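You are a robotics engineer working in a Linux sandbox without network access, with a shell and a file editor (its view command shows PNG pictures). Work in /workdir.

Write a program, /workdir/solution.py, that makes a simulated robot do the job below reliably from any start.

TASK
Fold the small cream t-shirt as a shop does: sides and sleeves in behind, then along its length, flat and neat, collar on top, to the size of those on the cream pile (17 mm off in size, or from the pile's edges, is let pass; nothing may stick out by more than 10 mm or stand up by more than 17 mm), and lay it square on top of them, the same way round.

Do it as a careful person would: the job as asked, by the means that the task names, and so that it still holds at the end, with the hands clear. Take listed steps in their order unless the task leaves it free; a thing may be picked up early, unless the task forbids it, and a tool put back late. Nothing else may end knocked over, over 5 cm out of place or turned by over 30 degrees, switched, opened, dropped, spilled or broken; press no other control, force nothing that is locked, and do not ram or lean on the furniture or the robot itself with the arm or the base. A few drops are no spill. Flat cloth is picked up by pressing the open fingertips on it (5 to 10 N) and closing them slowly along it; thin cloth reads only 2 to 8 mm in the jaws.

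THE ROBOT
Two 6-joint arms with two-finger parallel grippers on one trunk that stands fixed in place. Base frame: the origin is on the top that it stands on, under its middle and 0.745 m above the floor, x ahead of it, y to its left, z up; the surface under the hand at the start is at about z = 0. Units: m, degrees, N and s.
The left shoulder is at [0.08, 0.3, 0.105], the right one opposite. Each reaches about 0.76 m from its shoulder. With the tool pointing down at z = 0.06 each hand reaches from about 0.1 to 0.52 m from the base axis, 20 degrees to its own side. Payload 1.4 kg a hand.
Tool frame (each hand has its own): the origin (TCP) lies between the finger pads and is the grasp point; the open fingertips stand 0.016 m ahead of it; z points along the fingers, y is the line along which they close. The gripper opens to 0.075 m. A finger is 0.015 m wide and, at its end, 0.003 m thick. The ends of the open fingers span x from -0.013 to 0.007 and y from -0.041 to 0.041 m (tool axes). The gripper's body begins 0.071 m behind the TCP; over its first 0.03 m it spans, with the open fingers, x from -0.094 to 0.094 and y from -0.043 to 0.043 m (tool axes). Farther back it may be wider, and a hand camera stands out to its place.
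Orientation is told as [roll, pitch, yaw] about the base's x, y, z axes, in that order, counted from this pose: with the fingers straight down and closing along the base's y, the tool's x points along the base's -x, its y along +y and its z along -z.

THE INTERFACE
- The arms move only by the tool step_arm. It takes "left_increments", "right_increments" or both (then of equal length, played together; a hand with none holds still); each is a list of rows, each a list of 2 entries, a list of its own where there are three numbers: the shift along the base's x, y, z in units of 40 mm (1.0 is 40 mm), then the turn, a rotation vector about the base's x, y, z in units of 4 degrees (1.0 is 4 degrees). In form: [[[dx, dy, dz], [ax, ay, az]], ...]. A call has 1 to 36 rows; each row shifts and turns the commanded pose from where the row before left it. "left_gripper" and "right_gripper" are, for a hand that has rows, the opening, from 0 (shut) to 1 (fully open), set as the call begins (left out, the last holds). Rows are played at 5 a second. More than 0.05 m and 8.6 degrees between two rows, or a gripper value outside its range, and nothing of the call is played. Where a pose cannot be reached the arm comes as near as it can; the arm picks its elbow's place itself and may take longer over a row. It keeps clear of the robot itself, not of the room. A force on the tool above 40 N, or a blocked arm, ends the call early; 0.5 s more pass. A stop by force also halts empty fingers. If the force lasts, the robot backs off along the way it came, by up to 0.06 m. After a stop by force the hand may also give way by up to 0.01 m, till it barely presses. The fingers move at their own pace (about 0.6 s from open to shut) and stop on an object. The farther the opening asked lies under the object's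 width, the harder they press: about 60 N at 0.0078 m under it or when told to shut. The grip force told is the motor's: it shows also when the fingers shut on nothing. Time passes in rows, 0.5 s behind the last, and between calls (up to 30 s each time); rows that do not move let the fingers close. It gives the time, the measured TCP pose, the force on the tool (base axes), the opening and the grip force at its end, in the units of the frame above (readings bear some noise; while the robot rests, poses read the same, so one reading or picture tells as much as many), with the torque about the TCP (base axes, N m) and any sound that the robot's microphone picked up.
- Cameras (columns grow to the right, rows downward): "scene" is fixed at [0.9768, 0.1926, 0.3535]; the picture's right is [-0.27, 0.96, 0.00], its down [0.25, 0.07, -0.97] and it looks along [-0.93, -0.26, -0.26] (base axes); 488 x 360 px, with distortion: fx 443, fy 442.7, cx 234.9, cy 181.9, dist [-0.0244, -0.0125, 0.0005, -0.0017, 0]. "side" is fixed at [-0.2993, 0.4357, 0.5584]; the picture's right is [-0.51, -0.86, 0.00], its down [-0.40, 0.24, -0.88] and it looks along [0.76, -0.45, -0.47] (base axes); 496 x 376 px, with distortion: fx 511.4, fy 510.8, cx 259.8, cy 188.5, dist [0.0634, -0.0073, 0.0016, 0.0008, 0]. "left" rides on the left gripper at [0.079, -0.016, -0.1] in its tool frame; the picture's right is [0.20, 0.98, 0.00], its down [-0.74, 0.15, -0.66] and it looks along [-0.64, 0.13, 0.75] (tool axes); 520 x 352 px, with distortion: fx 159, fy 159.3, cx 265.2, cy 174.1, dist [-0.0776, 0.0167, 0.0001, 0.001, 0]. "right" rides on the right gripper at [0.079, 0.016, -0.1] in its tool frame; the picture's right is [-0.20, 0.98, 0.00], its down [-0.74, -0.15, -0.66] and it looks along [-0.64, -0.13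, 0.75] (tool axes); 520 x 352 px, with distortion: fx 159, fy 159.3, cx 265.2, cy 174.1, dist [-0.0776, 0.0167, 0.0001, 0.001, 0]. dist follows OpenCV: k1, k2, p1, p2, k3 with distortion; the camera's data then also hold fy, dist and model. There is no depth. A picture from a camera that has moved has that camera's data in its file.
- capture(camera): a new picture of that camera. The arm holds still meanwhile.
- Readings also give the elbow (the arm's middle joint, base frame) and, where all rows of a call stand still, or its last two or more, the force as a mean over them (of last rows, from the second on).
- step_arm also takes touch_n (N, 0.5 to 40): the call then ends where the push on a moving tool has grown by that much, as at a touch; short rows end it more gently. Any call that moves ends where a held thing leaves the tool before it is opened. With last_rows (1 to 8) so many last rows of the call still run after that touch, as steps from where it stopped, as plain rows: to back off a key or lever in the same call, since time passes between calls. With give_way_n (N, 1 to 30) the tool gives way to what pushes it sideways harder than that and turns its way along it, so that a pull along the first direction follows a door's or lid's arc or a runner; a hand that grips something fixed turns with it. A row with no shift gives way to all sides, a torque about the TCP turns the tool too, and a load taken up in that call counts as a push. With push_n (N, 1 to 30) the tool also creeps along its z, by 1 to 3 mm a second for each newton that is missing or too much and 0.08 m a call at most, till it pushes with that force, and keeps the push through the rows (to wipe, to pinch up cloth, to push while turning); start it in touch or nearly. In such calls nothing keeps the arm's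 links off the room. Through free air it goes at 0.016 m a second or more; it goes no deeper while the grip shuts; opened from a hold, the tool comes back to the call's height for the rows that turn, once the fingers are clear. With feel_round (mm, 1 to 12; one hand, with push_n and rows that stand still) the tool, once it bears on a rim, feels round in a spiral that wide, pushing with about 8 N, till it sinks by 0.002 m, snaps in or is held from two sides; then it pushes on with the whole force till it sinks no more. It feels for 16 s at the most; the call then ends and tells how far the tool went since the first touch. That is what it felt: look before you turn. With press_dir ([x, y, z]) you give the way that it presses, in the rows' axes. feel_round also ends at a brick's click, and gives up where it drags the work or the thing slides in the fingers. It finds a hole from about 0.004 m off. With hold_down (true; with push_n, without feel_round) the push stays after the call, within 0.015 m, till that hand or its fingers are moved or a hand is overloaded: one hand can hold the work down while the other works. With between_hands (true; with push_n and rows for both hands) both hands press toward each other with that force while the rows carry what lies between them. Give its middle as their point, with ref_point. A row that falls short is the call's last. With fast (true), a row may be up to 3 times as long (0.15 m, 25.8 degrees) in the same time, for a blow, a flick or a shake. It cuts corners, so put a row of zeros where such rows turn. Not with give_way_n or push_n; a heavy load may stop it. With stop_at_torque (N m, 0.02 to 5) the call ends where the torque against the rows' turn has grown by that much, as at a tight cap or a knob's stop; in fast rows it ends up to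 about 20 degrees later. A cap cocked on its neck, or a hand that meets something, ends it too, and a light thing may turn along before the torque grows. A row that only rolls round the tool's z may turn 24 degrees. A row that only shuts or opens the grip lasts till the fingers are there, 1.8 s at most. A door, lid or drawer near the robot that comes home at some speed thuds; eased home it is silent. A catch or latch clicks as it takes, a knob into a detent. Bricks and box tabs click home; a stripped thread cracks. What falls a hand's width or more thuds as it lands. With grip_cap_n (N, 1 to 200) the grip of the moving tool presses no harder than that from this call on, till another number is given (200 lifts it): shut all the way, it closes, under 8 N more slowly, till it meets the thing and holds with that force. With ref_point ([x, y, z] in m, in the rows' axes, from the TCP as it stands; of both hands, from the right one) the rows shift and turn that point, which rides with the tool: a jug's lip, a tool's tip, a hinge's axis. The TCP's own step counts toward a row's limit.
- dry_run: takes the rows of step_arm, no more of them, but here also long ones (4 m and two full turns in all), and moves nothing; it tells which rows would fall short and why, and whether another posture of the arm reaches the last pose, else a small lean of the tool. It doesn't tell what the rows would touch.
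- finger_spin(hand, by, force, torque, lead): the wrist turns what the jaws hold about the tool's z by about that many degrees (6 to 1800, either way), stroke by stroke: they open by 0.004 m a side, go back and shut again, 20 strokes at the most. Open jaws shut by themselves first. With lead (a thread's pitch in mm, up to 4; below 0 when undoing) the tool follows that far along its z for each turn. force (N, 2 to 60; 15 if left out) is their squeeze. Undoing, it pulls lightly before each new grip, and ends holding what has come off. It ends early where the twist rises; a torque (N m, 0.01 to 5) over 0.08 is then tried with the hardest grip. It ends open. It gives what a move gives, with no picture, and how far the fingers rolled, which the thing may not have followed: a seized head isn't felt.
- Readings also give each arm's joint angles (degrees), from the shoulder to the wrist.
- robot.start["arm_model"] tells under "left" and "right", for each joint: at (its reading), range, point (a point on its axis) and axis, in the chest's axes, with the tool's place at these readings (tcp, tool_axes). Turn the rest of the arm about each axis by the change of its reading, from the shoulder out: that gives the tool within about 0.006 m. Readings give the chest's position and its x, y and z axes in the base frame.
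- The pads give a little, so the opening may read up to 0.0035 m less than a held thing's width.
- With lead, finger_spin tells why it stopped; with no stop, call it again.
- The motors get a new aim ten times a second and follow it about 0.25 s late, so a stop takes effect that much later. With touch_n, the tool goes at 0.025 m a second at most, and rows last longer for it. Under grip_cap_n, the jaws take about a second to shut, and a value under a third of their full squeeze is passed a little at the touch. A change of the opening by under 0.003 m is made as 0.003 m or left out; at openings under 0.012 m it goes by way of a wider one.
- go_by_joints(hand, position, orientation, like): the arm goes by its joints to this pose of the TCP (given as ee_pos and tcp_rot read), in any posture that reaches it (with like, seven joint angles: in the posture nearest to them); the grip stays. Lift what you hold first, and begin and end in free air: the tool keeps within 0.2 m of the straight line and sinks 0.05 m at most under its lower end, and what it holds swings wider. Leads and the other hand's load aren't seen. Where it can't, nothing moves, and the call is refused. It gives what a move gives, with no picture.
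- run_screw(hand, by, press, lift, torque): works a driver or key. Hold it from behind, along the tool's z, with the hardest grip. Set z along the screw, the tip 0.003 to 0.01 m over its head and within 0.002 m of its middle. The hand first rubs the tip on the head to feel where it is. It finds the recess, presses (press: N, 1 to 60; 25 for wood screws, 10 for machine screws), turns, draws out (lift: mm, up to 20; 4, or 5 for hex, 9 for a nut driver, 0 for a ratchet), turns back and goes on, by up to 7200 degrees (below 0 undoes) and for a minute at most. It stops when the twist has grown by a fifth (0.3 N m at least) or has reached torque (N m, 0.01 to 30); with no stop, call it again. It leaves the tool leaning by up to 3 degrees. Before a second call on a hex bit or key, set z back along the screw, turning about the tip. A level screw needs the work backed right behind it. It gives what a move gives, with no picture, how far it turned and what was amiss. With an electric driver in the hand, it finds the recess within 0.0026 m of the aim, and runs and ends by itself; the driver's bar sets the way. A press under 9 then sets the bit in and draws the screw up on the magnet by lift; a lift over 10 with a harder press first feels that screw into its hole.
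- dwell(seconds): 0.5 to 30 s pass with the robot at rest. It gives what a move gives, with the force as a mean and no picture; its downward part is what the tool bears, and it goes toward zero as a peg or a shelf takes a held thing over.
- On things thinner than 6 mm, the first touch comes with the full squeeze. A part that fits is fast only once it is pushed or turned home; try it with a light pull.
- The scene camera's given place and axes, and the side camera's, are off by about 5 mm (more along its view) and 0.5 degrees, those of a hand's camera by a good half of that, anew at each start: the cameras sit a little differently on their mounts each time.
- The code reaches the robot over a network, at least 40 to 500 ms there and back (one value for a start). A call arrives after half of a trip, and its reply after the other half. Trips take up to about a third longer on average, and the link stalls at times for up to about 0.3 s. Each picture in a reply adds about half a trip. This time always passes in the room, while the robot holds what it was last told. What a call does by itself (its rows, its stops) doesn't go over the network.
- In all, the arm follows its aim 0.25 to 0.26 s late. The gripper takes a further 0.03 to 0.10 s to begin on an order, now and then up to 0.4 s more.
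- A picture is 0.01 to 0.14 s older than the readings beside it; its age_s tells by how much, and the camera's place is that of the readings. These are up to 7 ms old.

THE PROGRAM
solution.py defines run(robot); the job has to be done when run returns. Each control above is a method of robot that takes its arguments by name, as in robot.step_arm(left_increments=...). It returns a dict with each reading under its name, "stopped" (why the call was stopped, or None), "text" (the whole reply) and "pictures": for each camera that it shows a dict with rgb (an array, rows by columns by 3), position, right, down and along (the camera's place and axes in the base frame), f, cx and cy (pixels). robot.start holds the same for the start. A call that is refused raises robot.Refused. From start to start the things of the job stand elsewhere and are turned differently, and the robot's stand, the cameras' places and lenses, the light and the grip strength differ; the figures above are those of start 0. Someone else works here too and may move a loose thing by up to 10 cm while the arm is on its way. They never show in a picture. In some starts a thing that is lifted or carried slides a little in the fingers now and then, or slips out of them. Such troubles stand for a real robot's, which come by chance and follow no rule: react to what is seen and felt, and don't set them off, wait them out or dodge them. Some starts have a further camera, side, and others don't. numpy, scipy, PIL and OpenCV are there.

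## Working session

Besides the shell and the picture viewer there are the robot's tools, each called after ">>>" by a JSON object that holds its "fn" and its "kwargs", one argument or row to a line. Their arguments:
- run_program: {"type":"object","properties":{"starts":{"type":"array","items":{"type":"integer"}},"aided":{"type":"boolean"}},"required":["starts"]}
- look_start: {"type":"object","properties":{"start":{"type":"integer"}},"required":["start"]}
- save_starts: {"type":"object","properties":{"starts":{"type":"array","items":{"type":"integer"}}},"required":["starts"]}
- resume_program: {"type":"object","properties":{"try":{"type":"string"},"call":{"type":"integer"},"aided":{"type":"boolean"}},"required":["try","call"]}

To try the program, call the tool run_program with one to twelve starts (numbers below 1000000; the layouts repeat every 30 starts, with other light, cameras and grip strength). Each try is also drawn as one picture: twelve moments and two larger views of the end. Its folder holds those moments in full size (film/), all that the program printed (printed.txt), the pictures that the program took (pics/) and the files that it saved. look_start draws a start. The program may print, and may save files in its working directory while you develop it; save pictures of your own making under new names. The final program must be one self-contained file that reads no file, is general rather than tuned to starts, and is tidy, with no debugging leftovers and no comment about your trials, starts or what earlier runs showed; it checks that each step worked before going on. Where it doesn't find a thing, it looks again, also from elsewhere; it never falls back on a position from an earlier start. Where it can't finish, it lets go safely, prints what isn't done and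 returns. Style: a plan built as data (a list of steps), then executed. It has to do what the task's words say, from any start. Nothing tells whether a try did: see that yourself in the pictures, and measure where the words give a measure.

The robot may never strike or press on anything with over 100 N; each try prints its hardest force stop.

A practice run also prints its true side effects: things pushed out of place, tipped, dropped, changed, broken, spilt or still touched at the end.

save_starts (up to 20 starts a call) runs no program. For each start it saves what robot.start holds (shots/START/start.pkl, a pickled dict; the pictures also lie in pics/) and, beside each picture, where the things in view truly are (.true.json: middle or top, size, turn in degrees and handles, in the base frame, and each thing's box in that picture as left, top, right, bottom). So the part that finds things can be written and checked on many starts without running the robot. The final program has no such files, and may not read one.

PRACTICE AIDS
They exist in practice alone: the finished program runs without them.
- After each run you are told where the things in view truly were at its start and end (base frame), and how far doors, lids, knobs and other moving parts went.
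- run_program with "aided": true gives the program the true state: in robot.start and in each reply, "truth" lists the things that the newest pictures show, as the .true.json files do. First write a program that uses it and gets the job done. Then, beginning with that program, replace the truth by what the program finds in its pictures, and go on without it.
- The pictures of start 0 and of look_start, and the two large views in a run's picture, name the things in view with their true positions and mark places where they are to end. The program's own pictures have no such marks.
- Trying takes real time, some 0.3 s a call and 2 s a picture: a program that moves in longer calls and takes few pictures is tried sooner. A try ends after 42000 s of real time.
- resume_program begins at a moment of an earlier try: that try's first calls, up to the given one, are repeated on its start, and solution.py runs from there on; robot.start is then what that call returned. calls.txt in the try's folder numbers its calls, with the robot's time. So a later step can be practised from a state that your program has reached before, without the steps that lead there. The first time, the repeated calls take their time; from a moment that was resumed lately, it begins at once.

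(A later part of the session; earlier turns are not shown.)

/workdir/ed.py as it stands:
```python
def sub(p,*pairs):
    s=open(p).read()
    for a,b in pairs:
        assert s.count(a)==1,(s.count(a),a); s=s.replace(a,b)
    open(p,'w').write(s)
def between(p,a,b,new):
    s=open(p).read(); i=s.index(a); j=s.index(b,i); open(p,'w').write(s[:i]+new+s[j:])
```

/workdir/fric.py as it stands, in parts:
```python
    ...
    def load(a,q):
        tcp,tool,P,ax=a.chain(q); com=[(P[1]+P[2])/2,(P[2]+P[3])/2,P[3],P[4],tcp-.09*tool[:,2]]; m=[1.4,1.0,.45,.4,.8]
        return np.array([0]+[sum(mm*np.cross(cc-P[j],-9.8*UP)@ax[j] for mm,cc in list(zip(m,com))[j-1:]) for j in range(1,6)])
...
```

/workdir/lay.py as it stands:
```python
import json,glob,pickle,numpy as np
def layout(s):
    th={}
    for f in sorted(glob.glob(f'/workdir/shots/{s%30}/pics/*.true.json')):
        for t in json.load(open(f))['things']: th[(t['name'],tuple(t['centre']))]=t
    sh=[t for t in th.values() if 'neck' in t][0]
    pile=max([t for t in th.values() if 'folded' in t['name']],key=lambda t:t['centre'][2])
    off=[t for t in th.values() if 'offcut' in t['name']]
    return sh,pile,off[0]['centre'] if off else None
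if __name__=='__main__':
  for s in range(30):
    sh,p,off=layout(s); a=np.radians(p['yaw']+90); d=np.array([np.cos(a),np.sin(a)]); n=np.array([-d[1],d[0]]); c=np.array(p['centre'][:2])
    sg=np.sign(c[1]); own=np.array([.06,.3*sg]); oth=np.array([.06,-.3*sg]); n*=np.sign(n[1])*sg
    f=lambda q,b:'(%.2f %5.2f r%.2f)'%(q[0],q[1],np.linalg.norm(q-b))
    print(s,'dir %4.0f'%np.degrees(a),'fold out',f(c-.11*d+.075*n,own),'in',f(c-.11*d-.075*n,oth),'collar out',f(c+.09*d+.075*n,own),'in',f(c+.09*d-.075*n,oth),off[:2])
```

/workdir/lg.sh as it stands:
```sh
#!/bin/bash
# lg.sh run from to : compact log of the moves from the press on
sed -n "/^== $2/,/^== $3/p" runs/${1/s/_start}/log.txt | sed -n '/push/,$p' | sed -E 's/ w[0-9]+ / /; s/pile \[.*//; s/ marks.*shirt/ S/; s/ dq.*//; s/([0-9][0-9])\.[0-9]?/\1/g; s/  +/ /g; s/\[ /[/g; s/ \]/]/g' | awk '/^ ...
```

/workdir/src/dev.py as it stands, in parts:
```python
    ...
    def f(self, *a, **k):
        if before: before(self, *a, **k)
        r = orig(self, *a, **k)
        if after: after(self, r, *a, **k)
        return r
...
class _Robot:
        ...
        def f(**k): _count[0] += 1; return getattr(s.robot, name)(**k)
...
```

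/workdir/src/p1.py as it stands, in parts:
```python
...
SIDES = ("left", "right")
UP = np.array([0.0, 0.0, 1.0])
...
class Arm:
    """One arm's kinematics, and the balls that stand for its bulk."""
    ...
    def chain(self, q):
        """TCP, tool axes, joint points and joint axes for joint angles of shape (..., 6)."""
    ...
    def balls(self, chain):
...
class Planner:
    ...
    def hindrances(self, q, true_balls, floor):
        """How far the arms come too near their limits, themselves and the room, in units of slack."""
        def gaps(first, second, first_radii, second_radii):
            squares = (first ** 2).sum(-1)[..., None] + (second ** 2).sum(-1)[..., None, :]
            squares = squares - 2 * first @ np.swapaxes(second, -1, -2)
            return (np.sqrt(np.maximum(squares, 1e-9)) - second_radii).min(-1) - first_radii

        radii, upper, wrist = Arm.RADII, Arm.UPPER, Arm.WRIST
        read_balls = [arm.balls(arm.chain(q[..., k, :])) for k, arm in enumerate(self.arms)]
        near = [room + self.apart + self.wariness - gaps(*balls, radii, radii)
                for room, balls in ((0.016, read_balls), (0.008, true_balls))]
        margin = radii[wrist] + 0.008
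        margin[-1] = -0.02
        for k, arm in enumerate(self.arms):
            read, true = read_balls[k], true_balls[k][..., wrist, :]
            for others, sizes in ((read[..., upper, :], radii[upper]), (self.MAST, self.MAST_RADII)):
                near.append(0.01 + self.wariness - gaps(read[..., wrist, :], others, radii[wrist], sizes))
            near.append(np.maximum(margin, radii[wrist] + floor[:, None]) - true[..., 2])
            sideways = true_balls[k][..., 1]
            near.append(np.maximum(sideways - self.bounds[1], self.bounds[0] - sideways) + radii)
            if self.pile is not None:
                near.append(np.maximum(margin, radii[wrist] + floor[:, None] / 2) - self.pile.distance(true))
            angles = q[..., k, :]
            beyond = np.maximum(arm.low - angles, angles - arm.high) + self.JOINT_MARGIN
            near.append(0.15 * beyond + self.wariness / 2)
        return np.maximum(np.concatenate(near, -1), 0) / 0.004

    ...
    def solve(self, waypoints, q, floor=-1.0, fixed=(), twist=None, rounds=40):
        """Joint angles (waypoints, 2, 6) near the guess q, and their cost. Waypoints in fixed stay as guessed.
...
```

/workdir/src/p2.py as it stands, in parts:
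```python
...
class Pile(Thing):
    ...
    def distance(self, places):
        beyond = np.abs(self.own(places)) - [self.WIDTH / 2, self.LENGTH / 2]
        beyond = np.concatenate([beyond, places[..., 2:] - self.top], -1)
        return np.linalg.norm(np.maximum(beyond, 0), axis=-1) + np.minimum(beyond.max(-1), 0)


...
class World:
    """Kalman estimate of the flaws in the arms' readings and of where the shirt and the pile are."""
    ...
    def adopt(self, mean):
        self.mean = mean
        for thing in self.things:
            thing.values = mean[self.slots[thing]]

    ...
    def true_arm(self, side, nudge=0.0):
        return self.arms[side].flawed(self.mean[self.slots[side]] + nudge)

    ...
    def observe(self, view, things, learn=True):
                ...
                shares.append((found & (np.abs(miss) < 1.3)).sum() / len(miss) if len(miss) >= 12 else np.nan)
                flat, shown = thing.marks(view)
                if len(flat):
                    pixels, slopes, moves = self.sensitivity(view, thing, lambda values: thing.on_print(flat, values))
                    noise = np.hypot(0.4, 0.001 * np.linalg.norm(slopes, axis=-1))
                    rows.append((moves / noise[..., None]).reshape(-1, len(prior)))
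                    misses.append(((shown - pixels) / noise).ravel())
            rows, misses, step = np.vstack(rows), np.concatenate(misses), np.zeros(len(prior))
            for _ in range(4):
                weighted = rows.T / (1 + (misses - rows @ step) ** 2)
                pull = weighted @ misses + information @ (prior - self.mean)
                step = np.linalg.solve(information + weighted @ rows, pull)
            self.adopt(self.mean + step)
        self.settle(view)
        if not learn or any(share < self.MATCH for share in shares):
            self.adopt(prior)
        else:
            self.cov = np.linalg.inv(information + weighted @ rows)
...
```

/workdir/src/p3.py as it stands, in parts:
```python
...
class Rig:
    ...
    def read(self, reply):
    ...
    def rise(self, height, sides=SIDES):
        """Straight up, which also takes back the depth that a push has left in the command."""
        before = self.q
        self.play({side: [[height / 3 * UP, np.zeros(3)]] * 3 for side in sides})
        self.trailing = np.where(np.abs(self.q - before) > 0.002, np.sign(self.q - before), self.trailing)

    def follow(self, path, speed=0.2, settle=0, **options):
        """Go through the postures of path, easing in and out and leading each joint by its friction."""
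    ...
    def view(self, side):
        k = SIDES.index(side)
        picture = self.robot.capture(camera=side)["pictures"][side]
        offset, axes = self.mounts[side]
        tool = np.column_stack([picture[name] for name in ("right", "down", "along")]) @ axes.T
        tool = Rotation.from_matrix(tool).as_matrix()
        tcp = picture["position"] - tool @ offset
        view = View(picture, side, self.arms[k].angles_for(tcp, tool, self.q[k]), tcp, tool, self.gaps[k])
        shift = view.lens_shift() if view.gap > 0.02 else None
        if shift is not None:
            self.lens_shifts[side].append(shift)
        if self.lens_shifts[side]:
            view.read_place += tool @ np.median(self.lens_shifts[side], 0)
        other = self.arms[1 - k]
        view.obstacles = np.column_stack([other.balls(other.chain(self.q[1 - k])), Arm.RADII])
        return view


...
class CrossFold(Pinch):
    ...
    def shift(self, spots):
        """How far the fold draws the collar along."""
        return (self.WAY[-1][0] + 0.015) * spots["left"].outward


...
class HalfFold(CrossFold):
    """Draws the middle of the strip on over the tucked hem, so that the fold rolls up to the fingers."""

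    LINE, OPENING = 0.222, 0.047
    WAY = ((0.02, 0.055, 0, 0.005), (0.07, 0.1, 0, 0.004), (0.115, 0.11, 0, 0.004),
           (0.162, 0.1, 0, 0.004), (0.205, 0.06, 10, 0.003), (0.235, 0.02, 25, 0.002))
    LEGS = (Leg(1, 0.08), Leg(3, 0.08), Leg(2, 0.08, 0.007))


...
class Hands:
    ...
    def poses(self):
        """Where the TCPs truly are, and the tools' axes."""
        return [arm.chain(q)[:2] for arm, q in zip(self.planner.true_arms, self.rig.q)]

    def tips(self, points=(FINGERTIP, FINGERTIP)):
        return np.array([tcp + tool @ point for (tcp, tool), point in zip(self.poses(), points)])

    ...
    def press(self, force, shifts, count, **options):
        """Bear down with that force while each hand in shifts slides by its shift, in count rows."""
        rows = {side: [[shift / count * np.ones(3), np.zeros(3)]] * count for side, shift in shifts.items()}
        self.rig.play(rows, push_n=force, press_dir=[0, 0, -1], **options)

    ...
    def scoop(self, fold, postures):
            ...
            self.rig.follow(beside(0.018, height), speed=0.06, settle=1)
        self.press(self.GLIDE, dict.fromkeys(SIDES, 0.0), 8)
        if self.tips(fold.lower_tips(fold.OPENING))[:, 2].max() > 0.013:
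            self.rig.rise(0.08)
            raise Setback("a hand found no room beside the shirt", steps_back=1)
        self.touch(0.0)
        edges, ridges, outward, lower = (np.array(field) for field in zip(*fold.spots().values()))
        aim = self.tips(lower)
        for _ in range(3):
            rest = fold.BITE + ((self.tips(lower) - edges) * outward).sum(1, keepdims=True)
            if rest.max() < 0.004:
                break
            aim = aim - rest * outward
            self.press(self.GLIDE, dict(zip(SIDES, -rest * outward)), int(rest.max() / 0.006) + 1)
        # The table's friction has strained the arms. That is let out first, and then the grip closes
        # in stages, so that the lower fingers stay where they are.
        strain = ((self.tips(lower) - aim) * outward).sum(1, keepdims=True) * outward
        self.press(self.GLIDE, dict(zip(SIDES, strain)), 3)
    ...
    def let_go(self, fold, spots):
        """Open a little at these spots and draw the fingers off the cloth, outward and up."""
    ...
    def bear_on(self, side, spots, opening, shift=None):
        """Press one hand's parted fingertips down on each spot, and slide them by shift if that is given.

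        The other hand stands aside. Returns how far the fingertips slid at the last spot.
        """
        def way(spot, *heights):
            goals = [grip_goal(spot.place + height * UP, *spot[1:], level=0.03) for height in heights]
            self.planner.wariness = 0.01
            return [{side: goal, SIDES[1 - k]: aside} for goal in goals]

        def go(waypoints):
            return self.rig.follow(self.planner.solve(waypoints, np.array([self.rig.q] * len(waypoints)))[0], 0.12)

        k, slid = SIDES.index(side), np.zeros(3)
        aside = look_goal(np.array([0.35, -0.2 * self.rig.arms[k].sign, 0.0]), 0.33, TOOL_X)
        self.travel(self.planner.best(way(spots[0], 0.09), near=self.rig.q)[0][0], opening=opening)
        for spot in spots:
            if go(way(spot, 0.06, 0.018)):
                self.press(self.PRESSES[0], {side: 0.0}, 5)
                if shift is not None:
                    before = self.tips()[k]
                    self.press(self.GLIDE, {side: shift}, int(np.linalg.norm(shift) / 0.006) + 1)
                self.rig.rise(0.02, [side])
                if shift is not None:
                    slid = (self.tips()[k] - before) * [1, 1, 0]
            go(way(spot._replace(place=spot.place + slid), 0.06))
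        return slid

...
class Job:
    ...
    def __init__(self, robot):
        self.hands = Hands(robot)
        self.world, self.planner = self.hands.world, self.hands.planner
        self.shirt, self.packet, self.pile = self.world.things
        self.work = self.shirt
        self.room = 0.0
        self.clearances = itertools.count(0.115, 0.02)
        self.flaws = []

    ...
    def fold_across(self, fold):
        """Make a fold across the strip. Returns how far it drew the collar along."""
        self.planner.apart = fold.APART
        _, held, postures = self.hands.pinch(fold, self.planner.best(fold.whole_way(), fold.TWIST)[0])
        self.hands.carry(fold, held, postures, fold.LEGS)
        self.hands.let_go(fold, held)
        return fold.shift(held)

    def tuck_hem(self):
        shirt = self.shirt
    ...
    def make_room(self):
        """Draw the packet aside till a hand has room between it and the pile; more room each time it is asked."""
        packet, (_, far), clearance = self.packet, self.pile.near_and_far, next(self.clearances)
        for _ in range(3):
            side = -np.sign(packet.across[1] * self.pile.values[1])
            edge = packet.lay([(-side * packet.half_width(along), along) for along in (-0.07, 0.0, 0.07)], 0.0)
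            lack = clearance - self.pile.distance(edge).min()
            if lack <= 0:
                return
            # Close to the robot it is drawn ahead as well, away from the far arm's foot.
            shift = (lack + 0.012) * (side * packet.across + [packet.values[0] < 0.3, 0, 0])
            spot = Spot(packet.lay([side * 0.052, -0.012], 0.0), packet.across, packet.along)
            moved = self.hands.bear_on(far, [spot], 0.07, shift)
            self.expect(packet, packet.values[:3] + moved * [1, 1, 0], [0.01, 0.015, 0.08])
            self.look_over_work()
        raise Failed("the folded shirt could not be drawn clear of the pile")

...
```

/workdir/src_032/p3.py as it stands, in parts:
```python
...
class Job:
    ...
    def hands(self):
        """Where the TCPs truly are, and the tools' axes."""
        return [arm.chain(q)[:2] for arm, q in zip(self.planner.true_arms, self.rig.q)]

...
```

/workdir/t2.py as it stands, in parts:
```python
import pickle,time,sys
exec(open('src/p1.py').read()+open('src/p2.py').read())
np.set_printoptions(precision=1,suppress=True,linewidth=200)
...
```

```bash
cd /workdir && cat sim.py; cat > clear.py <<'E'
# clear.py runs... -> least clearance of the hands' balls from the pile, per step
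import sys,pickle,glob,os,numpy as np
exec(''.join(open('/workdir/src/%s.py'%n).read() for n in ('p1','p2')),globals())
for d in sys.argv[1:]:
    try: D=pickle.load(open(d+'/views.pkl','rb')); S=pickle.load(open(sorted(glob.glob(d+'/job[579].pkl'))[-1],'rb'))
    except Exception as e: continue
    arms=[Arm(S['start'],s) for s in SIDES]; W=World(arms)
    if len(S['mean'])!=len(W.mean): continue
    W.adopt(S['mean']); T=[W.true_arm(s) for s in SIDES]; out=[]
    for i,c in enumerate(D['calls']):
        if 'push_n' in c['k'] and c['k']['push_n']>5 and 'opening' not in c['k'] and len(c['rows'])==2:
            ds=np.array([(W.pile.distance(a.balls(t.chain(q)))-Arm.RADII) for a,t,q in zip(arms,T,c['q1'])]); k,b=np.unravel_index(ds.argmin(),ds.shape)
            out.append('%.0f(b%d)'%(1e3*ds.min(),b))
    print(d[5:],int(d.split('start')[1].split('_')[0])%30,*out)
E
export OMP_NUM_THREADS=1 OPENBLAS_NUM_THREADS=1; timeout 500 python clear.py runs/03[2378]_start*
```

```text
"""Kinematic stand-in for the robot: runs the Job's planning on the true layouts."""
import sys,pickle,time,numpy as np
from lay import layout
src=''.join(open('/workdir/src/%s.py'%n).read() for n in ('p1','p2','p3')); exec(src,globals())
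np.set_printoptions(precision=0,suppress=True,linewidth=220)
class Fake:
    class Refused(Exception): pass
    def __init__(s,n):
        s.start=pickle.load(open(f'/workdir/shots/{n%30}/start.pkl','rb')); s.A=[Arm(s.start,h) for h in SIDES]
        s.q=np.array([a.rest for a in s.A]); s.pose=[list(a.chain(q)[:2]) for a,q in zip(s.A,s.q)]; s.gap=[.075,.075]; s.trace=[]; s.t=0; s.tag=''
        s.real=[p[0] for p in s.pose]; s.start.update(s.reply())
    def reply(s):
        r=dict(t=s.t,stopped=None,text='')
        for k,h in enumerate(SIDES):
            r[h+'_ee_pos']=s.real[k]; r[h+'_tcp_rot']=Rotation.from_matrix(s.pose[k][1]@TOOL_DOWN).as_euler('xyz',degrees=True)
            r[h+'_joint angles']=np.insert(np.degrees(s.q[k]),2,0); r[h+'_finger_gap']=s.gap[k]; r[h+'_contact_force']=[0,0,0]
        return r
    def dry_run(s,**k): return dict(text='every row is in reach')
    def step_arm(s,**k):
        n=len(k.get('left_increments') or k['right_increments'])
        for i in range(n):
            for j,h in enumerate(SIDES):
                if h+'_increments' in k:
                    d,a=np.array(k[h+'_increments'][i]); s.pose[j]=[s.pose[j][0]+.04*d,turn(np.radians(4)*a)@s.pose[j][1]]
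                    low=lambda:(s.pose[j][0]+s.pose[j][1]@FINGERTIP)[2]-abs(s.pose[j][1][2,1])*s.gap[j]/2-.05*('flat' in s.tag)
                    if 'push_n' in k: s.pose[j][0]=s.pose[j][0]-UP*(low()-.002+.0025*k['push_n'])
                    s.real[j]=s.pose[j][0]+UP*max(0,.002-low())
                    s.q[j]=s.A[j].angles_for(s.real[j],s.pose[j][1],s.q[j])
                    if h+'_gripper' in k: s.gap[j]=max(k[h+'_gripper']*.075,s.thick)
            s.trace.append((s.tag,s.q.copy()))
        assert len(s.trace)<2500
        s.t+=n*.2+.8; return s.reply()
    thick=.0033
def truth(n):
    sh,pt,_=layout(n); N=np.array(sh['neck']); c=np.array(sh['own_corners']); v=(c[0]+c[1])/2-N
    return [N[0],N[1],np.arctan2(v[1],v[0])],[*pt['centre'][:2],np.radians(pt['yaw']+270)]
def make(n):
    Rig.TRAIL=np.zeros(6); R=Fake(n); j=Job(R); sh,pl=truth(n); H=j.hands
    j.expect(j.shirt,sh,Shirt.SPREAD[:3]); j.expect(j.pile,pl,Pile.SPREAD[:3]); j.room=.475; j.keep_clear_of_pile()
    H.touch=lambda h:None; H.rig.view=lambda side:None; H.fit=lambda views,things:np.ones(len(things),bool); j.pile_in_place=lambda:True
    R.notes=[]; carry=H.carry; over=j.look_over_work
    def o():
        over()
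        if j.work is j.packet:
            t=''
            for k,h in enumerate(SIDES):
                tcp,tool=H.poses()[k]; off,ax=H.rig.mounts[h]; p=dict(R.start['pictures'][h]); p['position']=tcp+tool@off; p['right'],p['down'],p['along']=(tool@ax).T
                v=View(p,h,R.q[k],tcp,tool,.075); a=R.A[1-k]; v.obstacles=np.c_[a.balls(a.chain(R.q[1-k])),Arm.RADII]; t+='/%.0f'%(100*np.isfinite(v.from_above(v.light,j.work.outline())).mean())
            R.notes.append('see'+t)
    j.look_over_work=o
    def c(fold,spots,postures,legs):
        r=carry(fold,spots,postures,legs); w=fold.waypoints(spots); goal=w[len(w)-len(r)-1]; tp=H.tips()
        T=[a.chain(q)[1] for a,q in zip(R.A,R.q)]
        e=[np.linalg.norm(t-goal[h].place)*1e3 for t,h in zip(tp,SIDES)]
        def ang(t,g): return '%.0f%+.0f%+.0f'%tuple(np.degrees([np.arcsin(abs(t[:,2]@unit(tp[0]-tp[1]))),np.arcsin(t[:,1]@g.aims[0][1]),np.arcsin(t[:,2]@g.aims[0][1])]))
        if isinstance(fold,Transfer):
            if not len(r): R.notes.append('|e%.0f '%max(e)+' '.join(ang(a.chain(q)[1],w[-2][h]) for a,q,h in zip(R.A,H.way_back[-1],SIDES))+' > '+' '.join(ang(t,goal[h]) for t,h in zip(T,SIDES)))
        elif isinstance(fold,CrossFold): max(e)>12 and R.notes.append('x%.0f e%.0f'%(tp[:,0].mean()*1e3,max(e)))
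        elif max(e)>12: R.notes.append('e%.0f'%max(e))
        return r
    H.carry=c; press=H.press
    def p(force,shifts,count,**k):
        press(force,shifts,count,**k)
        if 'flat' in R.tag:
            i=SIDES.index(*shifts); n=sum('P' in x for x in R.notes); t=H.poses()[i][1]
            R.notes.append('P%.0f'%(np.linalg.norm(j.pile.own(H.tips()[i])-j.PATS[n])*1e3))
        if 'lay it' in R.tag and not any('gap' in x for x in R.notes):
            B=[a.balls(a.chain(q)) for a,q in zip(R.A,R.q)]; f=Transfer(j.packet,j.pile); g=f.beside(.018,0); T=[t for _,t in H.poses()]
            R.notes.append('at %.0f,%.0f gap%.0f'%(*j.packet.values[:2]*1e3,min((j.pile.distance(b)-Arm.RADII).min() for b in B)*1e3)+''.join(' %.0f%+.0f%+.0f'%tuple(np.degrees([np.arcsin(abs(t[2,1])),np.arcsin(t[:,1]@j.packet.along),np.arcsin(t[:,2]@j.packet.along)])) for t in T))
    H.press=p
    return R,j
if __name__=='__main__':
    out={}
    for n in map(int,sys.argv[2:]):
        R,j=make(n); t=time.time()
        try:
            for name,step,a in PLAN[1:]: R.tag=name; j.look_over_work() if 'check' in name else step(j,**a)
        except AssertionError: print('diverged',R.tag); continue
        out[n]=R.trace; Q=np.array([q for _,q in R.trace]); B=[a.balls(a.chain(Q[:,k])) for k,a in enumerate(R.A)]
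        g=(np.linalg.norm(B[0][:,:,None]-B[1][:,None],axis=-1)-Arm.RADII[:,None]-Arm.RADII).min((1,2))
        sg=np.min([(np.linalg.norm(b[:,Arm.WRIST][:,:,None]-b[:,Arm.UPPER][:,None],axis=-1)-Arm.RADII[Arm.WRIST][:,None]-Arm.RADII[Arm.UPPER]).min((1,2)) for b in B],0)
        lim=np.min([np.degrees(np.minimum(Q[:,k]-a.low,a.high-Q[:,k])).min(1) for k,a in enumerate(R.A)],0)
        st=lambda i:[p[0] for p in PLAN].index(R.trace[i][0]); print(n,'aa%.0f@%d'%(g.min()*1e3,st(g.argmin())),'self%.0f@%d'%(sg.min()*1e3,st(sg.argmin())),'lim%.0f@%d'%(lim.min(),st(lim.argmin())),*[x for x in R.notes if x and x not in ('P0','P1','P2','P3') and 'see' not in x],flush=True)
    pickle.dump(out,open(sys.argv[1],'wb'))
033_start37 7 113(b0) 113(b0) 113(b0) 46(b17) 17(b23)
033_start50 20 109(b21) 180(b21) 163(b21) -1(b23) 21(b23)
037_start108 18 16(b0) 16(b0) 16(b0) 16(b0) 16(b0)
037_start33 3 36(b0) 36(b0) 36(b0) 36(b23) 36(b0)
037_start38 8 66(b0) 66(b0) 66(b0) 66(b0) 64(b1)
037_start40 10 160(b0) 160(b0) 160(b0) 70(b17) 68(b23)
037_start44 14 40(b0) 40(b0) 40(b0) 15(b23) 9(b23)
037_start45 15 177(b0) 177(b0) 177(b0) 92(b23) 83(b17)
037_start80 20 111(b21) 188(b21) 178(b21) -2(b23) 37(b23)
037_start88 28 96(b0) 96(b0) 96(b0) 41(b23) 59(b23)
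038_start41 11 150(b0) 150(b0) 150(b0) 43(b17) 25(b23)
038_start44 14 43(b0) 43(b0) 43(b0) 11(b23) 11(b23)
038_start45 15 176(b0) 176(b0) 176(b0) 97(b23) 95(b17)
038_start46 16 84(b0) 84(b0) 84(b0) 12(b23) -7(b17) 32(b23)
038_start59 29 148(b23) 185(b23) 171(b23) 1(b23) 45(b17)
038_start60 0 202(b21) 214(b21) 198(b21) 1(b23) 10(b17)
038_start66 6 -0(b0) -0(b0) -0(b0) -3(b23) -7(b17)
038_start80 20 111(b21) 182(b21) 169(b21) -1(b23) -2(b23)
```

```bash
cd /workdir && python - <<'E'
from ed import *
sub('src/p3.py',
('''            return self.rig.follow(self.planner.solve(waypoints, np.array([self.rig.q] * len(waypoints)))[0], 0.12)
''','''            path = self.planner.solve(waypoints, np.array([self.rig.q] * len(waypoints)))[0]
            return self.rig.follow(path, speed=0.12)
'''),
('''                if shift is not None:
                    before = self.tips()[k]
                    self.press(self.GLIDE, {side: shift}, int(np.linalg.norm(shift) / 0.006) + 1)
                self.rig.rise(0.02, [side])
                if shift is not None:
                    slid = (self.tips()[k] - before) * [1, 1, 0]
''','''                before = self.tips()[k]
                if shift is not None:
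                    self.press(self.GLIDE, {side: shift}, int(np.linalg.norm(shift) / 0.006) + 1)
                self.rig.rise(0.02, [side])
                slid = (self.tips()[k] - before) * [1, 1, 0]
'''),
('''        self.hands.let_go(fold, held)
        return fold.shift(held)
''','''        self.hands.let_go(fold, held)
        self.planner.apart = 0.0
        return fold.shift(held)
'''))
sub('src/p1.py',('''                near.append(np.maximum(margin, radii[wrist] + floor[:, None] / 2) - self.pile.distance(true))
''','''                berth = np.maximum(margin + self.apart, radii[wrist] + floor[:, None] / 2)
                near.append(berth - self.pile.distance(true))
'''))
sub('sim.py',("""        if 'flat' in R.tag:
""","""        if ('hem in' in R.tag or 'in half' in R.tag) and 'opening' not in k:
            B=[a.balls(a.chain(q)) for a,q in zip(R.A,R.q)]; R.notes.append('c%.0f/%.0f,%.0f'%(min((j.pile.distance(b+.004*UP)-Arm.RADII)[Arm.WRIST].min() for b in B)*1e3,*[np.degrees(np.arccos(-t[2,2])) for _,t in H.poses()]))
        if 'flat' in R.tag:
"""))
E
nproc; export OMP_NUM_THREADS=1 OPENBLAS_NUM_THREADS=1; for l in "6 16" "20 29" "0 14" "27 25"; do timeout 550 python sim.py v/s.pkl $l & done; wait
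```

```text
2
0 aa14@3 self65@1 lim4@10 c10/33,31 c10/33,31 c11/30,30 c11/30,30 at 545,37 gap24 58+0+35 58-0+10 |e0 42+1+36 29-0+17 > 41-2+32 30+1+8
20 aa16@3 self74@1 lim4@3 c10/33,30 c10/33,30 c43/23,15 c43/23,15 at 514,121 gap45 58+0+35 58-0+10 |e0 40+1+36 46-1+11 > 39-2+32 47+1+7
6 aa13@3 self8@10 lim4@10 c10/30,33 c10/30,33 c26/24,36 c26/24,36 at 331,-99 gap9 58+0-3 58-0-13 |e0 26+2+1 44-1-12 > 31-0-4 46+1-15
27 aa15@1 self9@10 lim4@10 c8/14,23 c8/14,23 c20/15,21 c20/15,21 at 309,-78 gap30 58+0-2 58-0-8 |e0 32+1-1 45-1-7 > 30-1-4 48+1-9
29 aa20@3 self54@1 lim4@3 c10/33,30 c10/33,30 c43/24,14 c43/24,14 at 522,90 gap47 58+0+35 58-0+10 |e0 44+2+37 40-1+11 > 43-2+32 42+1+7
14 aa19@2 self16@11 lim4@10 c10/30,33 c10/30,33 c7/14,22 c7/14,22 at 306,-76 gap15 58+0-2 58-0-7 |e0 40+1-1 45-1-6 > 43-1-4 47+1-8
16 aa15@7 self7@7 lim4@10 c10/30,33 c10/30,33 c26/24,37 c26/24,37 at 316,-89 gap11 58+0-3 58-0-10 |e0 41+1-2 44-1-9 > 44-1-4 46+1-11
25 aa15@3 self13@10 lim4@3 c7/14,23 c7/14,23 c17/15,21 c17/15,21 at 301,-69 gap44 58+0-2 58-1-5 |e0 32+0-1 46-2-4 > 30-1-4 49+1-7
```

```bash
cd /workdir && cat src/vary.py; ./exp.sh none.py 'RESUME=("038_start%d"%START,9,9)'
```

```text
VARY = {}
```

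>>> {"fn": "resume_program", "kwargs": {
  "try": "038_start44",
  "call": 118,
  "aided": true
}}

```text
start 44: the program ran to its end; ended at 242 s after 31 calls; force stops 0; side effects: none; picture: runs/039_start44/film.png
truly, at the start (base frame, m): small cream t-shirt middle [0.412, -0.131, 0.002], its own corners (two of the hem, then the upper outer ends) [[0.183, 0.039, 0.002], [0.178, -0.294, 0.002], [0.522, -0.385, 0.003], [0.531, 0.119, 0.003]], the middle of its top edge [0.615, -0.134, 0.002], 100% lying open; folded cream t-shirt middle [0.277, 0.236, 0.031], turned -93.0 degrees; folded cream t-shirt middle [0.275, 0.224, 0.01], turned -95.0 degrees; paper offcut middle [0.28, -0.58, 0.015], its own corners [[0.223, -0.545, 0.015], [0.218, -0.605, 0.015], [0.337, -0.615, 0.015], [0.342, -0.555, 0.015]], 100% lying open; desk fan middle [0.702, -0.595, 0.215], turned -20.0 degrees
truly, at the end (base frame, m): small cream t-shirt middle [0.276, -0.068, 0.012], its own corners (two of the hem, then the upper outer ends) [[0.329, -0.068, 0.006], [0.329, -0.09, 0.006], [0.338, -0.04, 0.011], [0.341, -0.099, 0.001]], the middle of its top edge [0.404, -0.063, 0.002], 29% lying open; folded cream t-shirt middle [0.277, 0.236, 0.031], turned -93.0 degrees; folded cream t-shirt middle [0.275, 0.224, 0.01], turned -95.0 degrees
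trouble 9 the folded shirt could not be drawn clear of the pile
Stopped: the folded shirt could not be drawn clear of the pile. Not done: make room beside it; lay it on the pile; press it flat; check how it lies.
```

```bash
cd /workdir && ./lg.sh 039s44 9 10 200; python tab.py v/t.jpg 1 330 9 039s44; python crop.py v/c.jpg 2 330 039s44:fold:0:scene 039s44:fold:0:side; python -c "
import cv2,numpy as np
cv2.imwrite('v/t.jpg',np.hstack([cv2.imread('v/t.jpg'),cv2.resize(cv2.imread('v/c.jpg'),(880,330))]))"
```

```text
t204 n5 push=7.0 tips [366 251 194] [230 -54 10] gap [70 69] Fz -0.8 5.5 
t208 n17 push=3.0 tips [366 251 194] [289 -116 9.3] gap [70 69] Fz -1.0 3.4 
t209 n3 tips [366 251 194] [287 -125 17] gap [70 69] Fz -0.5 -0.8 
t211 n3 tips [365 251 195] [290 -123 61] gap [70 69] Fz -1.8 -1.0  miss [-1.3 -0.1 0.6] [0.4 -0.3 1.5]
t213 n7 open=0.075 tips [302 52 164] [289 -94 191] gap [75 74] Fz 1.0 -0.5  miss [-2.4 2.8 -2.3] [-0.1 -0.4 0.2]
 fit1 l [98] tip own [-112 -20] z164 S [278 -60 176] [-0. -95 2.5 -3.8 17 1.5 1. 0.4] 
 fit2 r [100] tip own [34 -12] z191 S [279 -61 176] [-0. -76 3.1 -4.1 17 1.3 0.9 0.6] 
t216 n7 open=0.07 tips [367 249 200] [288 -115 89] gap [70 69] Fz -0.9 0.2  miss [1.3 -1.9 5.3] [0.4 -0.9 -0.2]
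t217 n5 tips [366 251 193] [286 -116 18] gap [70 69] Fz 0.4 1.3  miss [-0.3 -0.2 -1.2] [-1.9 -1.8 0.2]
t219 n5 push=7.0 tips [366 251 193] [287 -115 9.8] gap [70 69] Fz 0.6 5.9 
t220 n4 push=3.0 tips [366 251 193] [298 -126 9.5] gap [70 69] Fz 1.4 4.2 
t222 n3 tips [366 251 193] [296 -129 14] gap [70 69] Fz 1.5 0.2 
t223 n3 tips [366 252 193] [297 -131 55] gap [70 69] Fz -1.3 -0.4  miss [-0. 1.2 -1.2] [0.4 -2.1 -4.2]
t225 n8 open=0.075 tips [301 43 165] [308 -99 193] gap [75 74] Fz 0.3 -0.5  miss [1.3 1.8 0.] [-1.2 -2.7 1.3]
 fit3 l [100] tip own [-113 -17] z165 S [284 -70 179] [-0. -96 3.3 -3.9 18 1.2 0.8 0.9] 
 fit4 r [100] tip own [29 -24] z193 S [285 -70 179] [-0. -91 3.5 -4.2 17 1.1 0.7 1.2] 
t228 n7 open=0.07 tips [365 248 195] [297 -122 88] gap [70 69] Fz -0.6 1.0  miss [-0.6 -2.9 0.3] [0.5 0.3 -2.]
t230 n4 tips [366 251 194] [292 -123 19] gap [70 69] Fz -1.5 1.0  miss [-0.1 0.4 -0.6] [-4.2 -1. 1.4]
t231 n5 push=7.0 tips [366 251 194] [294 -122 10] gap [70 69] Fz -1.8 5.7 
t233 n4 push=3.0 tips [366 251 194] [302 -131 9.8] gap [70 69] Fz -1.9 5.3 
t234 n3 tips [366 251 194] [300 -135 15] gap [70 69] Fz -1.4 -0.5 
t235 n3 tips [366 251 195] [303 -136 54] gap [70 69] Fz -0.5 -0.5  miss [-0.3 0.4 0.4] [1.1 -0.3 -5.1]
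t238 n8 open=0.075 tips [301 39 167] [299 -107 189] gap [75 74] Fz 0.7 -0.9  miss [0.9 1. -1.3] [-0. -0.9 -0.4]
 fit5 l [97] tip own [-114 -16] z167 S [288 -76 181] [-0. -109 3.6 -3.9 18 1. 0.7 1.3] 
 fit6 r [100] tip own [32 -9.7] z189 S [289 -76 181] [-0. -94 3.6 -4.1 17 1. 0.7 1.5] 
TROUBLE Failed('the folded shirt could not be drawn clear of the pile')
t240 n4 open=0.04 tips [302 37 167] [299 -109 189] gap [40 39] Fz 1.3 -0.2 
t242 n3 tips [302 37 167] [298 -109 193] gap [40 39] Fz -0.4 -1.3 
039s44 strip [0. 0. 0.] [0. 0. 0.] packet w 189 164 len 244 [1. 1. 2.]
```

View /workdir/v/t.jpg

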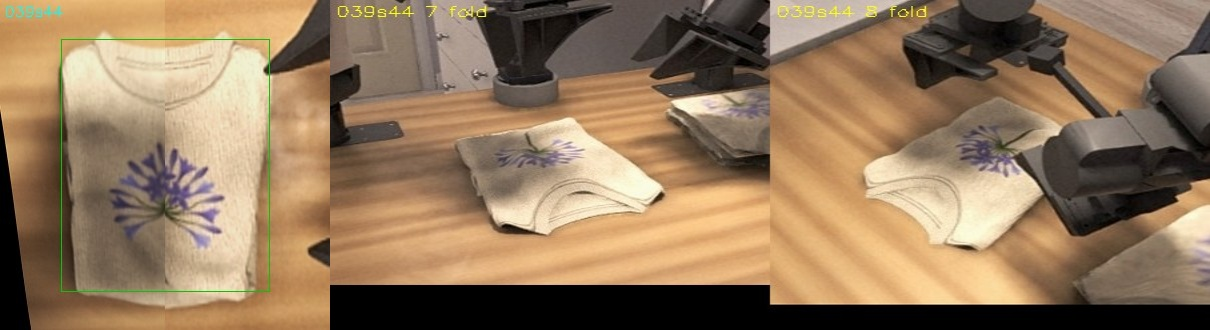

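```bash
cd /workdir && grep -n "LINE, OPENING = 0.2" src_037/p3.py; python - <<'E'
from ed import *
sub('src/p3.py',
('itertools.count(0.115, 0.02)','itertools.count(0.11, 0.02)'),
('(lack + 0.012)','(lack + 0.024)'),
('''        for _ in range(3):
            side = -np''','''        for _ in range(4):
            side = -np'''),
('LINE, OPENING = 0.222','LINE, OPENING = 0.218'))
E
./build.sh
```

```text
222:    LINE, OPENING = 0.215, 0.047
```

>>> {"fn": "run_program", "kwargs": {
  "starts": [44,66,46,80,59,60,57,55],
  "aided": true
}}

```text
start 44: the program ran to its end; ended at 304 s after 205 calls; force stops 0; side effects: none; picture: runs/040_start44/film.png
truly, at the start (base frame, m): small cream t-shirt middle [0.412, -0.131, 0.002], its own corners (two of the hem, then the upper outer ends) [[0.183, 0.039, 0.002], [0.178, -0.294, 0.002], [0.522, -0.385, 0.003], [0.531, 0.119, 0.003]], the middle of its top edge [0.615, -0.134, 0.002], 100% lying open; folded cream t-shirt middle [0.277, 0.236, 0.031], turned -93.0 degrees; folded cream t-shirt middle [0.275, 0.224, 0.01], turned -95.0 degrees; paper offcut middle [0.28, -0.58, 0.015], its own corners [[0.223, -0.545, 0.015], [0.218, -0.605, 0.015], [0.337, -0.615, 0.015], [0.342, -0.555, 0.015]], 100% lying open; desk fan middle [0.702, -0.595, 0.215], turned -20.0 degrees
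truly, at the end (base frame, m): small cream t-shirt middle [0.263, 0.239, 0.055], its own corners (two of the hem, then the upper outer ends) [[0.297, 0.267, 0.055], [0.333, 0.201, 0.049], [0.315, 0.281, 0.067], [0.328, 0.187, 0.054]], the middle of its top edge [0.358, 0.242, 0.043], 25% lying open; folded cream t-shirt middle [0.277, 0.235, 0.031], turned -93.0 degrees; folded cream t-shirt middle [0.275, 0.224, 0.01], turned -95.0 degrees
The shirt lies folded on the pile.

start 66: the program ran to its end; ended at 324 s after 200 calls; force stops 0; side effects: none; picture: runs/040_start66/film.png
truly, at the start (base frame, m): small cream t-shirt middle [0.44, -0.145, 0.002], its own corners (two of the hem, then the upper outer ends) [[0.22, 0.036, 0.002], [0.198, -0.296, 0.002], [0.537, -0.405, 0.003], [0.572, 0.099, 0.003]], the middle of its top edge [0.643, -0.159, 0.002], 100% lying open; folded cream t-shirt middle [0.252, 0.23, 0.031], turned -81.0 degrees; folded cream t-shirt middle [0.254, 0.227, 0.01], turned -83.0 degrees; paper offcut middle [0.28, -0.58, 0.015], its own corners [[0.223, -0.545, 0.015], [0.218, -0.605, 0.015], [0.337, -0.615, 0.015], [0.342, -0.555, 0.015]], 100% lying open; desk fan middle [0.702, -0.595, 0.215], turned -20.0 degrees
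truly, at the end (base frame, m): small cream t-shirt middle [0.232, 0.227, 0.054], its own corners (two of the hem, then the upper outer ends) [[0.256, 0.232, 0.052], [0.307, 0.195, 0.047], [0.278, 0.292, 0.054], [0.317, 0.185, 0.055]], the middle of its top edge [0.348, 0.248, 0.043], 27% lying open; folded cream t-shirt middle [0.252, 0.23, 0.031], turned -81.0 degrees; folded cream t-shirt middle [0.254, 0.227, 0.01], turned -83.0 degrees
The shirt lies folded on the pile.

start 46: the program ran to its end; ended at 366 s after 212 calls; force stops 0; side effects: none; picture: runs/040_start46/film.png
truly, at the start (base frame, m): small cream t-shirt middle [0.427, -0.122, 0.002], its own corners (two of the hem, then the upper outer ends) [[0.19, 0.037, 0.002], [0.202, -0.296, 0.002], [0.551, -0.37, 0.003], [0.533, 0.134, 0.003]], the middle of its top edge [0.63, -0.115, 0.002], 100% lying open; folded cream t-shirt middle [0.279, 0.221, 0.031], turned -94.0 degrees; folded cream t-shirt middle [0.277, 0.209, 0.01], turned -97.0 degrees; paper offcut middle [0.28, -0.58, 0.015], its own corners [[0.223, -0.545, 0.015], [0.218, -0.605, 0.015], [0.337, -0.615, 0.015], [0.342, -0.555, 0.015]], 100% lying open; desk fan middle [0.702, -0.595, 0.215], turned -20.0 degrees
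truly, at the end (base frame, m): small cream t-shirt middle [0.268, 0.226, 0.055], its own corners (two of the hem, then the upper outer ends) [[0.301, 0.23, 0.05], [0.29, 0.171, 0.062], [0.322, 0.275, 0.062], [0.331, 0.188, 0.045]], the middle of its top edge [0.379, 0.214, 0.043], 28% lying open; folded cream t-shirt middle [0.279, 0.221, 0.031], turned -94.0 degrees; folded cream t-shirt middle [0.277, 0.209, 0.01], turned -97.0 degrees
The shirt lies folded on the pile.

start 80: the program ran to its end; ended at 322 s after 201 calls; force stops 0; side effects: none; picture: runs/040_start80/film.png
truly, at the start (base frame, m): small cream t-shirt middle [0.318, 0.12, 0.002], its own corners (two of the hem, then the upper outer ends) [[0.559, -0.033, 0.002], [0.539, 0.299, 0.002], [0.189, 0.365, 0.003], [0.218, -0.139, 0.003]], the middle of its top edge [0.115, 0.108, 0.002], 100% lying open; folded cream t-shirt middle [0.466, -0.206, 0.031], turned 74.0 degrees; folded cream t-shirt middle [0.471, -0.198, 0.01], turned 71.0 degrees; paper offcut middle [0.42, 0.58, 0.015], its own corners [[0.477, 0.545, 0.015], [0.482, 0.605, 0.015], [0.363, 0.615, 0.015], [0.358, 0.555, 0.015]], 100% lying open; blank watercolour sheet middle [0.405, 0.73, 0.015], its own corners [[0.495, 0.675, 0.015], [0.489, 0.794, 0.015], [0.315, 0.785, 0.015], [0.321, 0.666, 0.015]], 100% lying open
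truly, at the end (base frame, m): small cream t-shirt middle [0.462, -0.212, 0.054], its own corners (two of the hem, then the upper outer ends) [[0.372, -0.277, 0.048], [0.422, -0.173, 0.057], [0.399, -0.255, 0.058], [0.413, -0.142, 0.058]], the middle of its top edge [0.381, -0.183, 0.043], 27% lying open; folded cream t-shirt middle [0.467, -0.206, 0.031], turned 74.0 degrees; folded cream t-shirt middle [0.471, -0.198, 0.01], turned 71.0 degrees
Not done as asked: the shirt lies 24 mm off the pile's edges.

start 59: the program ran to its end; ended at 303 s after 205 calls; force stops 0; side effects: none; picture: runs/040_start59/film.png
truly, at the start (base frame, m): small cream t-shirt middle [0.317, 0.123, 0.002], its own corners (two of the hem, then the upper outer ends) [[0.563, -0.021, 0.002], [0.532, 0.31, 0.002], [0.18, 0.364, 0.003], [0.226, -0.138, 0.003]], the middle of its top edge [0.115, 0.105, 0.002], 100% lying open; folded cream t-shirt middle [0.471, -0.245, 0.031], turned 66.0 degrees; folded cream t-shirt middle [0.477, -0.243, 0.01], turned 63.0 degrees; paper offcut middle [0.42, 0.58, 0.015], its own corners [[0.477, 0.545, 0.015], [0.482, 0.605, 0.015], [0.363, 0.615, 0.015], [0.358, 0.555, 0.015]], 100% lying open; blank watercolour sheet middle [0.405, 0.73, 0.015], its own corners [[0.495, 0.675, 0.015], [0.489, 0.794, 0.015], [0.315, 0.785, 0.015], [0.321, 0.666, 0.015]], 100% lying open
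truly, at the end (base frame, m): small cream t-shirt middle [0.468, -0.261, 0.055], its own corners (two of the hem, then the upper outer ends) [[0.421, -0.269, 0.049], [0.419, -0.206, 0.044], [0.415, -0.259, 0.054], [0.416, -0.186, 0.048]], the middle of its top edge [0.383, -0.226, 0.043], 25% lying open; folded cream t-shirt middle [0.474, -0.241, 0.031], turned 67.0 degrees; folded cream t-shirt middle [0.477, -0.243, 0.01], turned 63.0 degrees
The shirt lies folded on the pile.

start 60: the program ran to its end; ended at 329 s after 213 calls; force stops 0; side effects: none; picture: runs/040_start60/film.png
truly, at the start (base frame, m): small cream t-shirt middle [0.342, 0.164, 0.002], its own corners (two of the hem, then the upper outer ends) [[0.579, 0.005, 0.002], [0.567, 0.338, 0.002], [0.22, 0.412, 0.003], [0.236, -0.092, 0.003]], the middle of its top edge [0.139, 0.157, 0.002], 100% lying open; folded cream t-shirt middle [0.495, -0.275, 0.031], turned 85.0 degrees; folded cream t-shirt middle [0.497, -0.262, 0.01], turned 82.0 degrees; paper offcut middle [0.42, 0.58, 0.015], its own corners [[0.477, 0.545, 0.015], [0.482, 0.605, 0.015], [0.363, 0.615, 0.015], [0.358, 0.555, 0.015]], 100% lying open; blank watercolour sheet middle [0.405, 0.73, 0.015], its own corners [[0.495, 0.675, 0.015], [0.489, 0.794, 0.015], [0.315, 0.785, 0.015], [0.321, 0.666, 0.015]], 100% lying open
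truly, at the end (base frame, m): small cream t-shirt middle [0.495, -0.28, 0.055], its own corners (two of the hem, then the upper outer ends) [[0.417, -0.302, 0.047], [0.419, -0.244, 0.046], [0.438, -0.334, 0.059], [0.436, -0.231, 0.057]], the middle of its top edge [0.414, -0.27, 0.043], 25% lying open; folded cream t-shirt middle [0.495, -0.275, 0.031], turned 85.0 degrees; folded cream t-shirt middle [0.497, -0.262, 0.01], turned 82.0 degrees
The shirt lies folded on the pile.

start 57: the program ran to its end; ended at 296 s after 203 calls; force stops 0; side effects: none; picture: runs/040_start57/film.png
truly, at the start (base frame, m): small cream t-shirt middle [0.389, -0.177, 0.002], its own corners (two of the hem, then the upper outer ends) [[0.162, -0.005, 0.002], [0.153, -0.337, 0.002], [0.497, -0.432, 0.003], [0.51, 0.072, 0.003]], the middle of its top edge [0.592, -0.182, 0.002], 100% lying open; folded cream t-shirt middle [0.277, 0.262, 0.031], turned -75.0 degrees; folded cream t-shirt middle [0.279, 0.26, 0.01], turned -78.0 degrees; paper offcut middle [0.28, -0.63, 0.015], its own corners [[0.223, -0.595, 0.015], [0.218, -0.655, 0.015], [0.337, -0.665, 0.015], [0.342, -0.605, 0.015]], 100% lying open
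truly, at the end (base frame, m): small cream t-shirt middle [0.26, 0.265, 0.054], its own corners (two of the hem, then the upper outer ends) [[0.305, 0.297, 0.055], [0.33, 0.268, 0.047], [0.304, 0.343, 0.065], [0.342, 0.235, 0.055]], the middle of its top edge [0.369, 0.301, 0.043], 27% lying open; folded cream t-shirt middle [0.277, 0.262, 0.031], turned -75.0 degrees; folded cream t-shirt middle [0.279, 0.26, 0.01], turned -78.0 degrees
The shirt lies folded on the pile.

start 55: the program ran to its end; ended at 344 s after 199 calls; force stops 0; side effects: none; picture: runs/040_start55/film.png
truly, at the start (base frame, m): small cream t-shirt middle [0.406, -0.14, 0.002], its own corners (two of the hem, then the upper outer ends) [[0.188, 0.043, 0.002], [0.163, -0.289, 0.002], [0.502, -0.401, 0.003], [0.539, 0.103, 0.003]], the middle of its top edge [0.608, -0.156, 0.002], 100% lying open; folded cream t-shirt middle [0.293, 0.264, 0.031], turned -77.0 degrees; folded cream t-shirt middle [0.295, 0.262, 0.01], turned -79.0 degrees; paper offcut middle [0.28, -0.58, 0.015], its own corners [[0.223, -0.545, 0.015], [0.218, -0.605, 0.015], [0.337, -0.615, 0.015], [0.342, -0.555, 0.015]], 100% lying open; desk fan middle [0.702, -0.595, 0.215], turned -20.0 degrees
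truly, at the end (base frame, m): small cream t-shirt middle [0.284, 0.256, 0.055], its own corners (two of the hem, then the upper outer ends) [[0.318, 0.27, 0.057], [0.332, 0.241, 0.053], [0.329, 0.32, 0.068], [0.356, 0.222, 0.058]], the middle of its top edge [0.387, 0.295, 0.043], 27% lying open; folded cream t-shirt middle [0.293, 0.263, 0.031], turned -77.0 degrees; folded cream t-shirt middle [0.295, 0.261, 0.01], turned -79.0 degrees
The shirt lies folded on the pile.
```

```bash
cd /workdir && cat > fin.py <<'E'
# fin.py runs -> truth at the end in the pile's frame
import pickle,sys,numpy as np
for d in sys.argv[1:]:
    D=pickle.load(open(d+'/views.pkl','rb')); out=d[5:].replace('_start','s'); P=None
    for n,tag,t in D['truth']:
        p=[x for x in t if x['name'].startswith('folded') and x['centre'][2]>.02]
        if p: P=p[0]
    if P is None: continue
    a=np.radians(P['yaw']+270); al=np.array([np.cos(a),np.sin(a),0]); M=np.array([np.cross([0,0,1],al),al,[0,0,1]]); g=lambda p:np.round((np.array(p)-np.array(P['centre'])*[1,1,0])@M.T*1e3).astype(int); s=lambda P:' '.join(','.join(map(str,p)) for p in P)
    for want in ('gone','end'):
        X=[x for n,tag,t in D['truth'] if tag==want for x in t if 'neck' in x]
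        if not X: continue
        x=X[-1]; c=g(x['corners'])[:,:2]; c=c[np.lexsort((c[:,0]>0,c[:,1]>0))]
        out+=' | N%s top%.0f'%(s([g(x['neck'])[:2]]),x['top_z']*1e3)
        if want=='end': out+=' mid %s corn %s'%(s([g(x['centre'])[:2]]),s(c))
    V=[v for v in D['views'] if v.get('at')==12]
    if V: v=V[-1]['packet']; out+=' fit w%.0f/%.0f l%.0f'%(182+2e3*v[5],172+2e3*v[6],226+1e3*v[7])
    print(out)
E
python fin.py runs/040_start*; python top.py v/t.jpg 4 330 040s44 040s46 040s55 040s57 040s59 040s60 040s66 040s80; python - <<'E'
import pickle
D=pickle.load(open('/workdir/runs/040_start44/views.pkl','rb'))
print([x for x in D['truth'][-1][2] if 'shirt' in x['name']][:2])
E
```

```text
040s44 | N-11,-80 top91 | N-11,-81 top82 mid -3,14 corn -98,-86 71,-92 -71,118 85,107 fit w202/167 l222
040s46 | N0,-94 top93 | N0,-100 top77 mid -4,11 corn -107,-83 89,-95 -84,106 75,114 fit w204/171 l223
040s55 | N-11,-94 top91 | N-10,-99 top76 mid 5,10 corn -96,-90 90,-101 -74,110 87,110 fit w200/169 l225
040s57 | N-13,-98 top97 | N-14,-99 top79 mid -7,16 corn -105,-76 67,-102 -80,121 82,105 fit w196/164 l227
040s59 | N-21,-89 top86 | N-22,-90 top76 mid -21,2 corn -109,-80 43,-124 -83,116 68,91 fit w199/172 l228
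040s60 | N-2,-80 top97 | N-2,-81 top77 mid -5,0 corn -100,-87 80,-111 -78,99 84,94 fit w201/169 l216
040s66 | N-2,-90 top93 | N-3,-98 top77 mid 0,20 corn -101,-78 70,-100 -76,123 83,115 fit w194/163 l234
040s80 | N-3,-89 top87 | N-2,-89 top75 mid -7,-3 corn -98,-95 70,-124 -75,101 85,84 fit w217/169 l221
[{'name': 'small cream t-shirt', 'centre': [0.263, 0.239, 0.055], 'corners': [[0.368, 0.328, 0.047], [0.163, 0.312, 0.055], [0.166, 0.156, 0.057], [0.365, 0.159, 0.045]], 'top_z': 0.082, 'own_corners': [[0.297, 0.267, 0.055], [0.333, 0.201, 0.049], [0.315, 0.281, 0.067], [0.328, 0.187, 0.054]], 'lies_open': 0.25, 'neck': [0.358, 0.242, 0.043]}, {'name': 'folded cream t-shirt', 'centre': [0.277, 0.235, 0.031], 'size': [0.189, 0.229, 0.021], 'yaw': -93.0, 'tilt': 0, 'foot_top_z': [0.021, 0.042]}]
```

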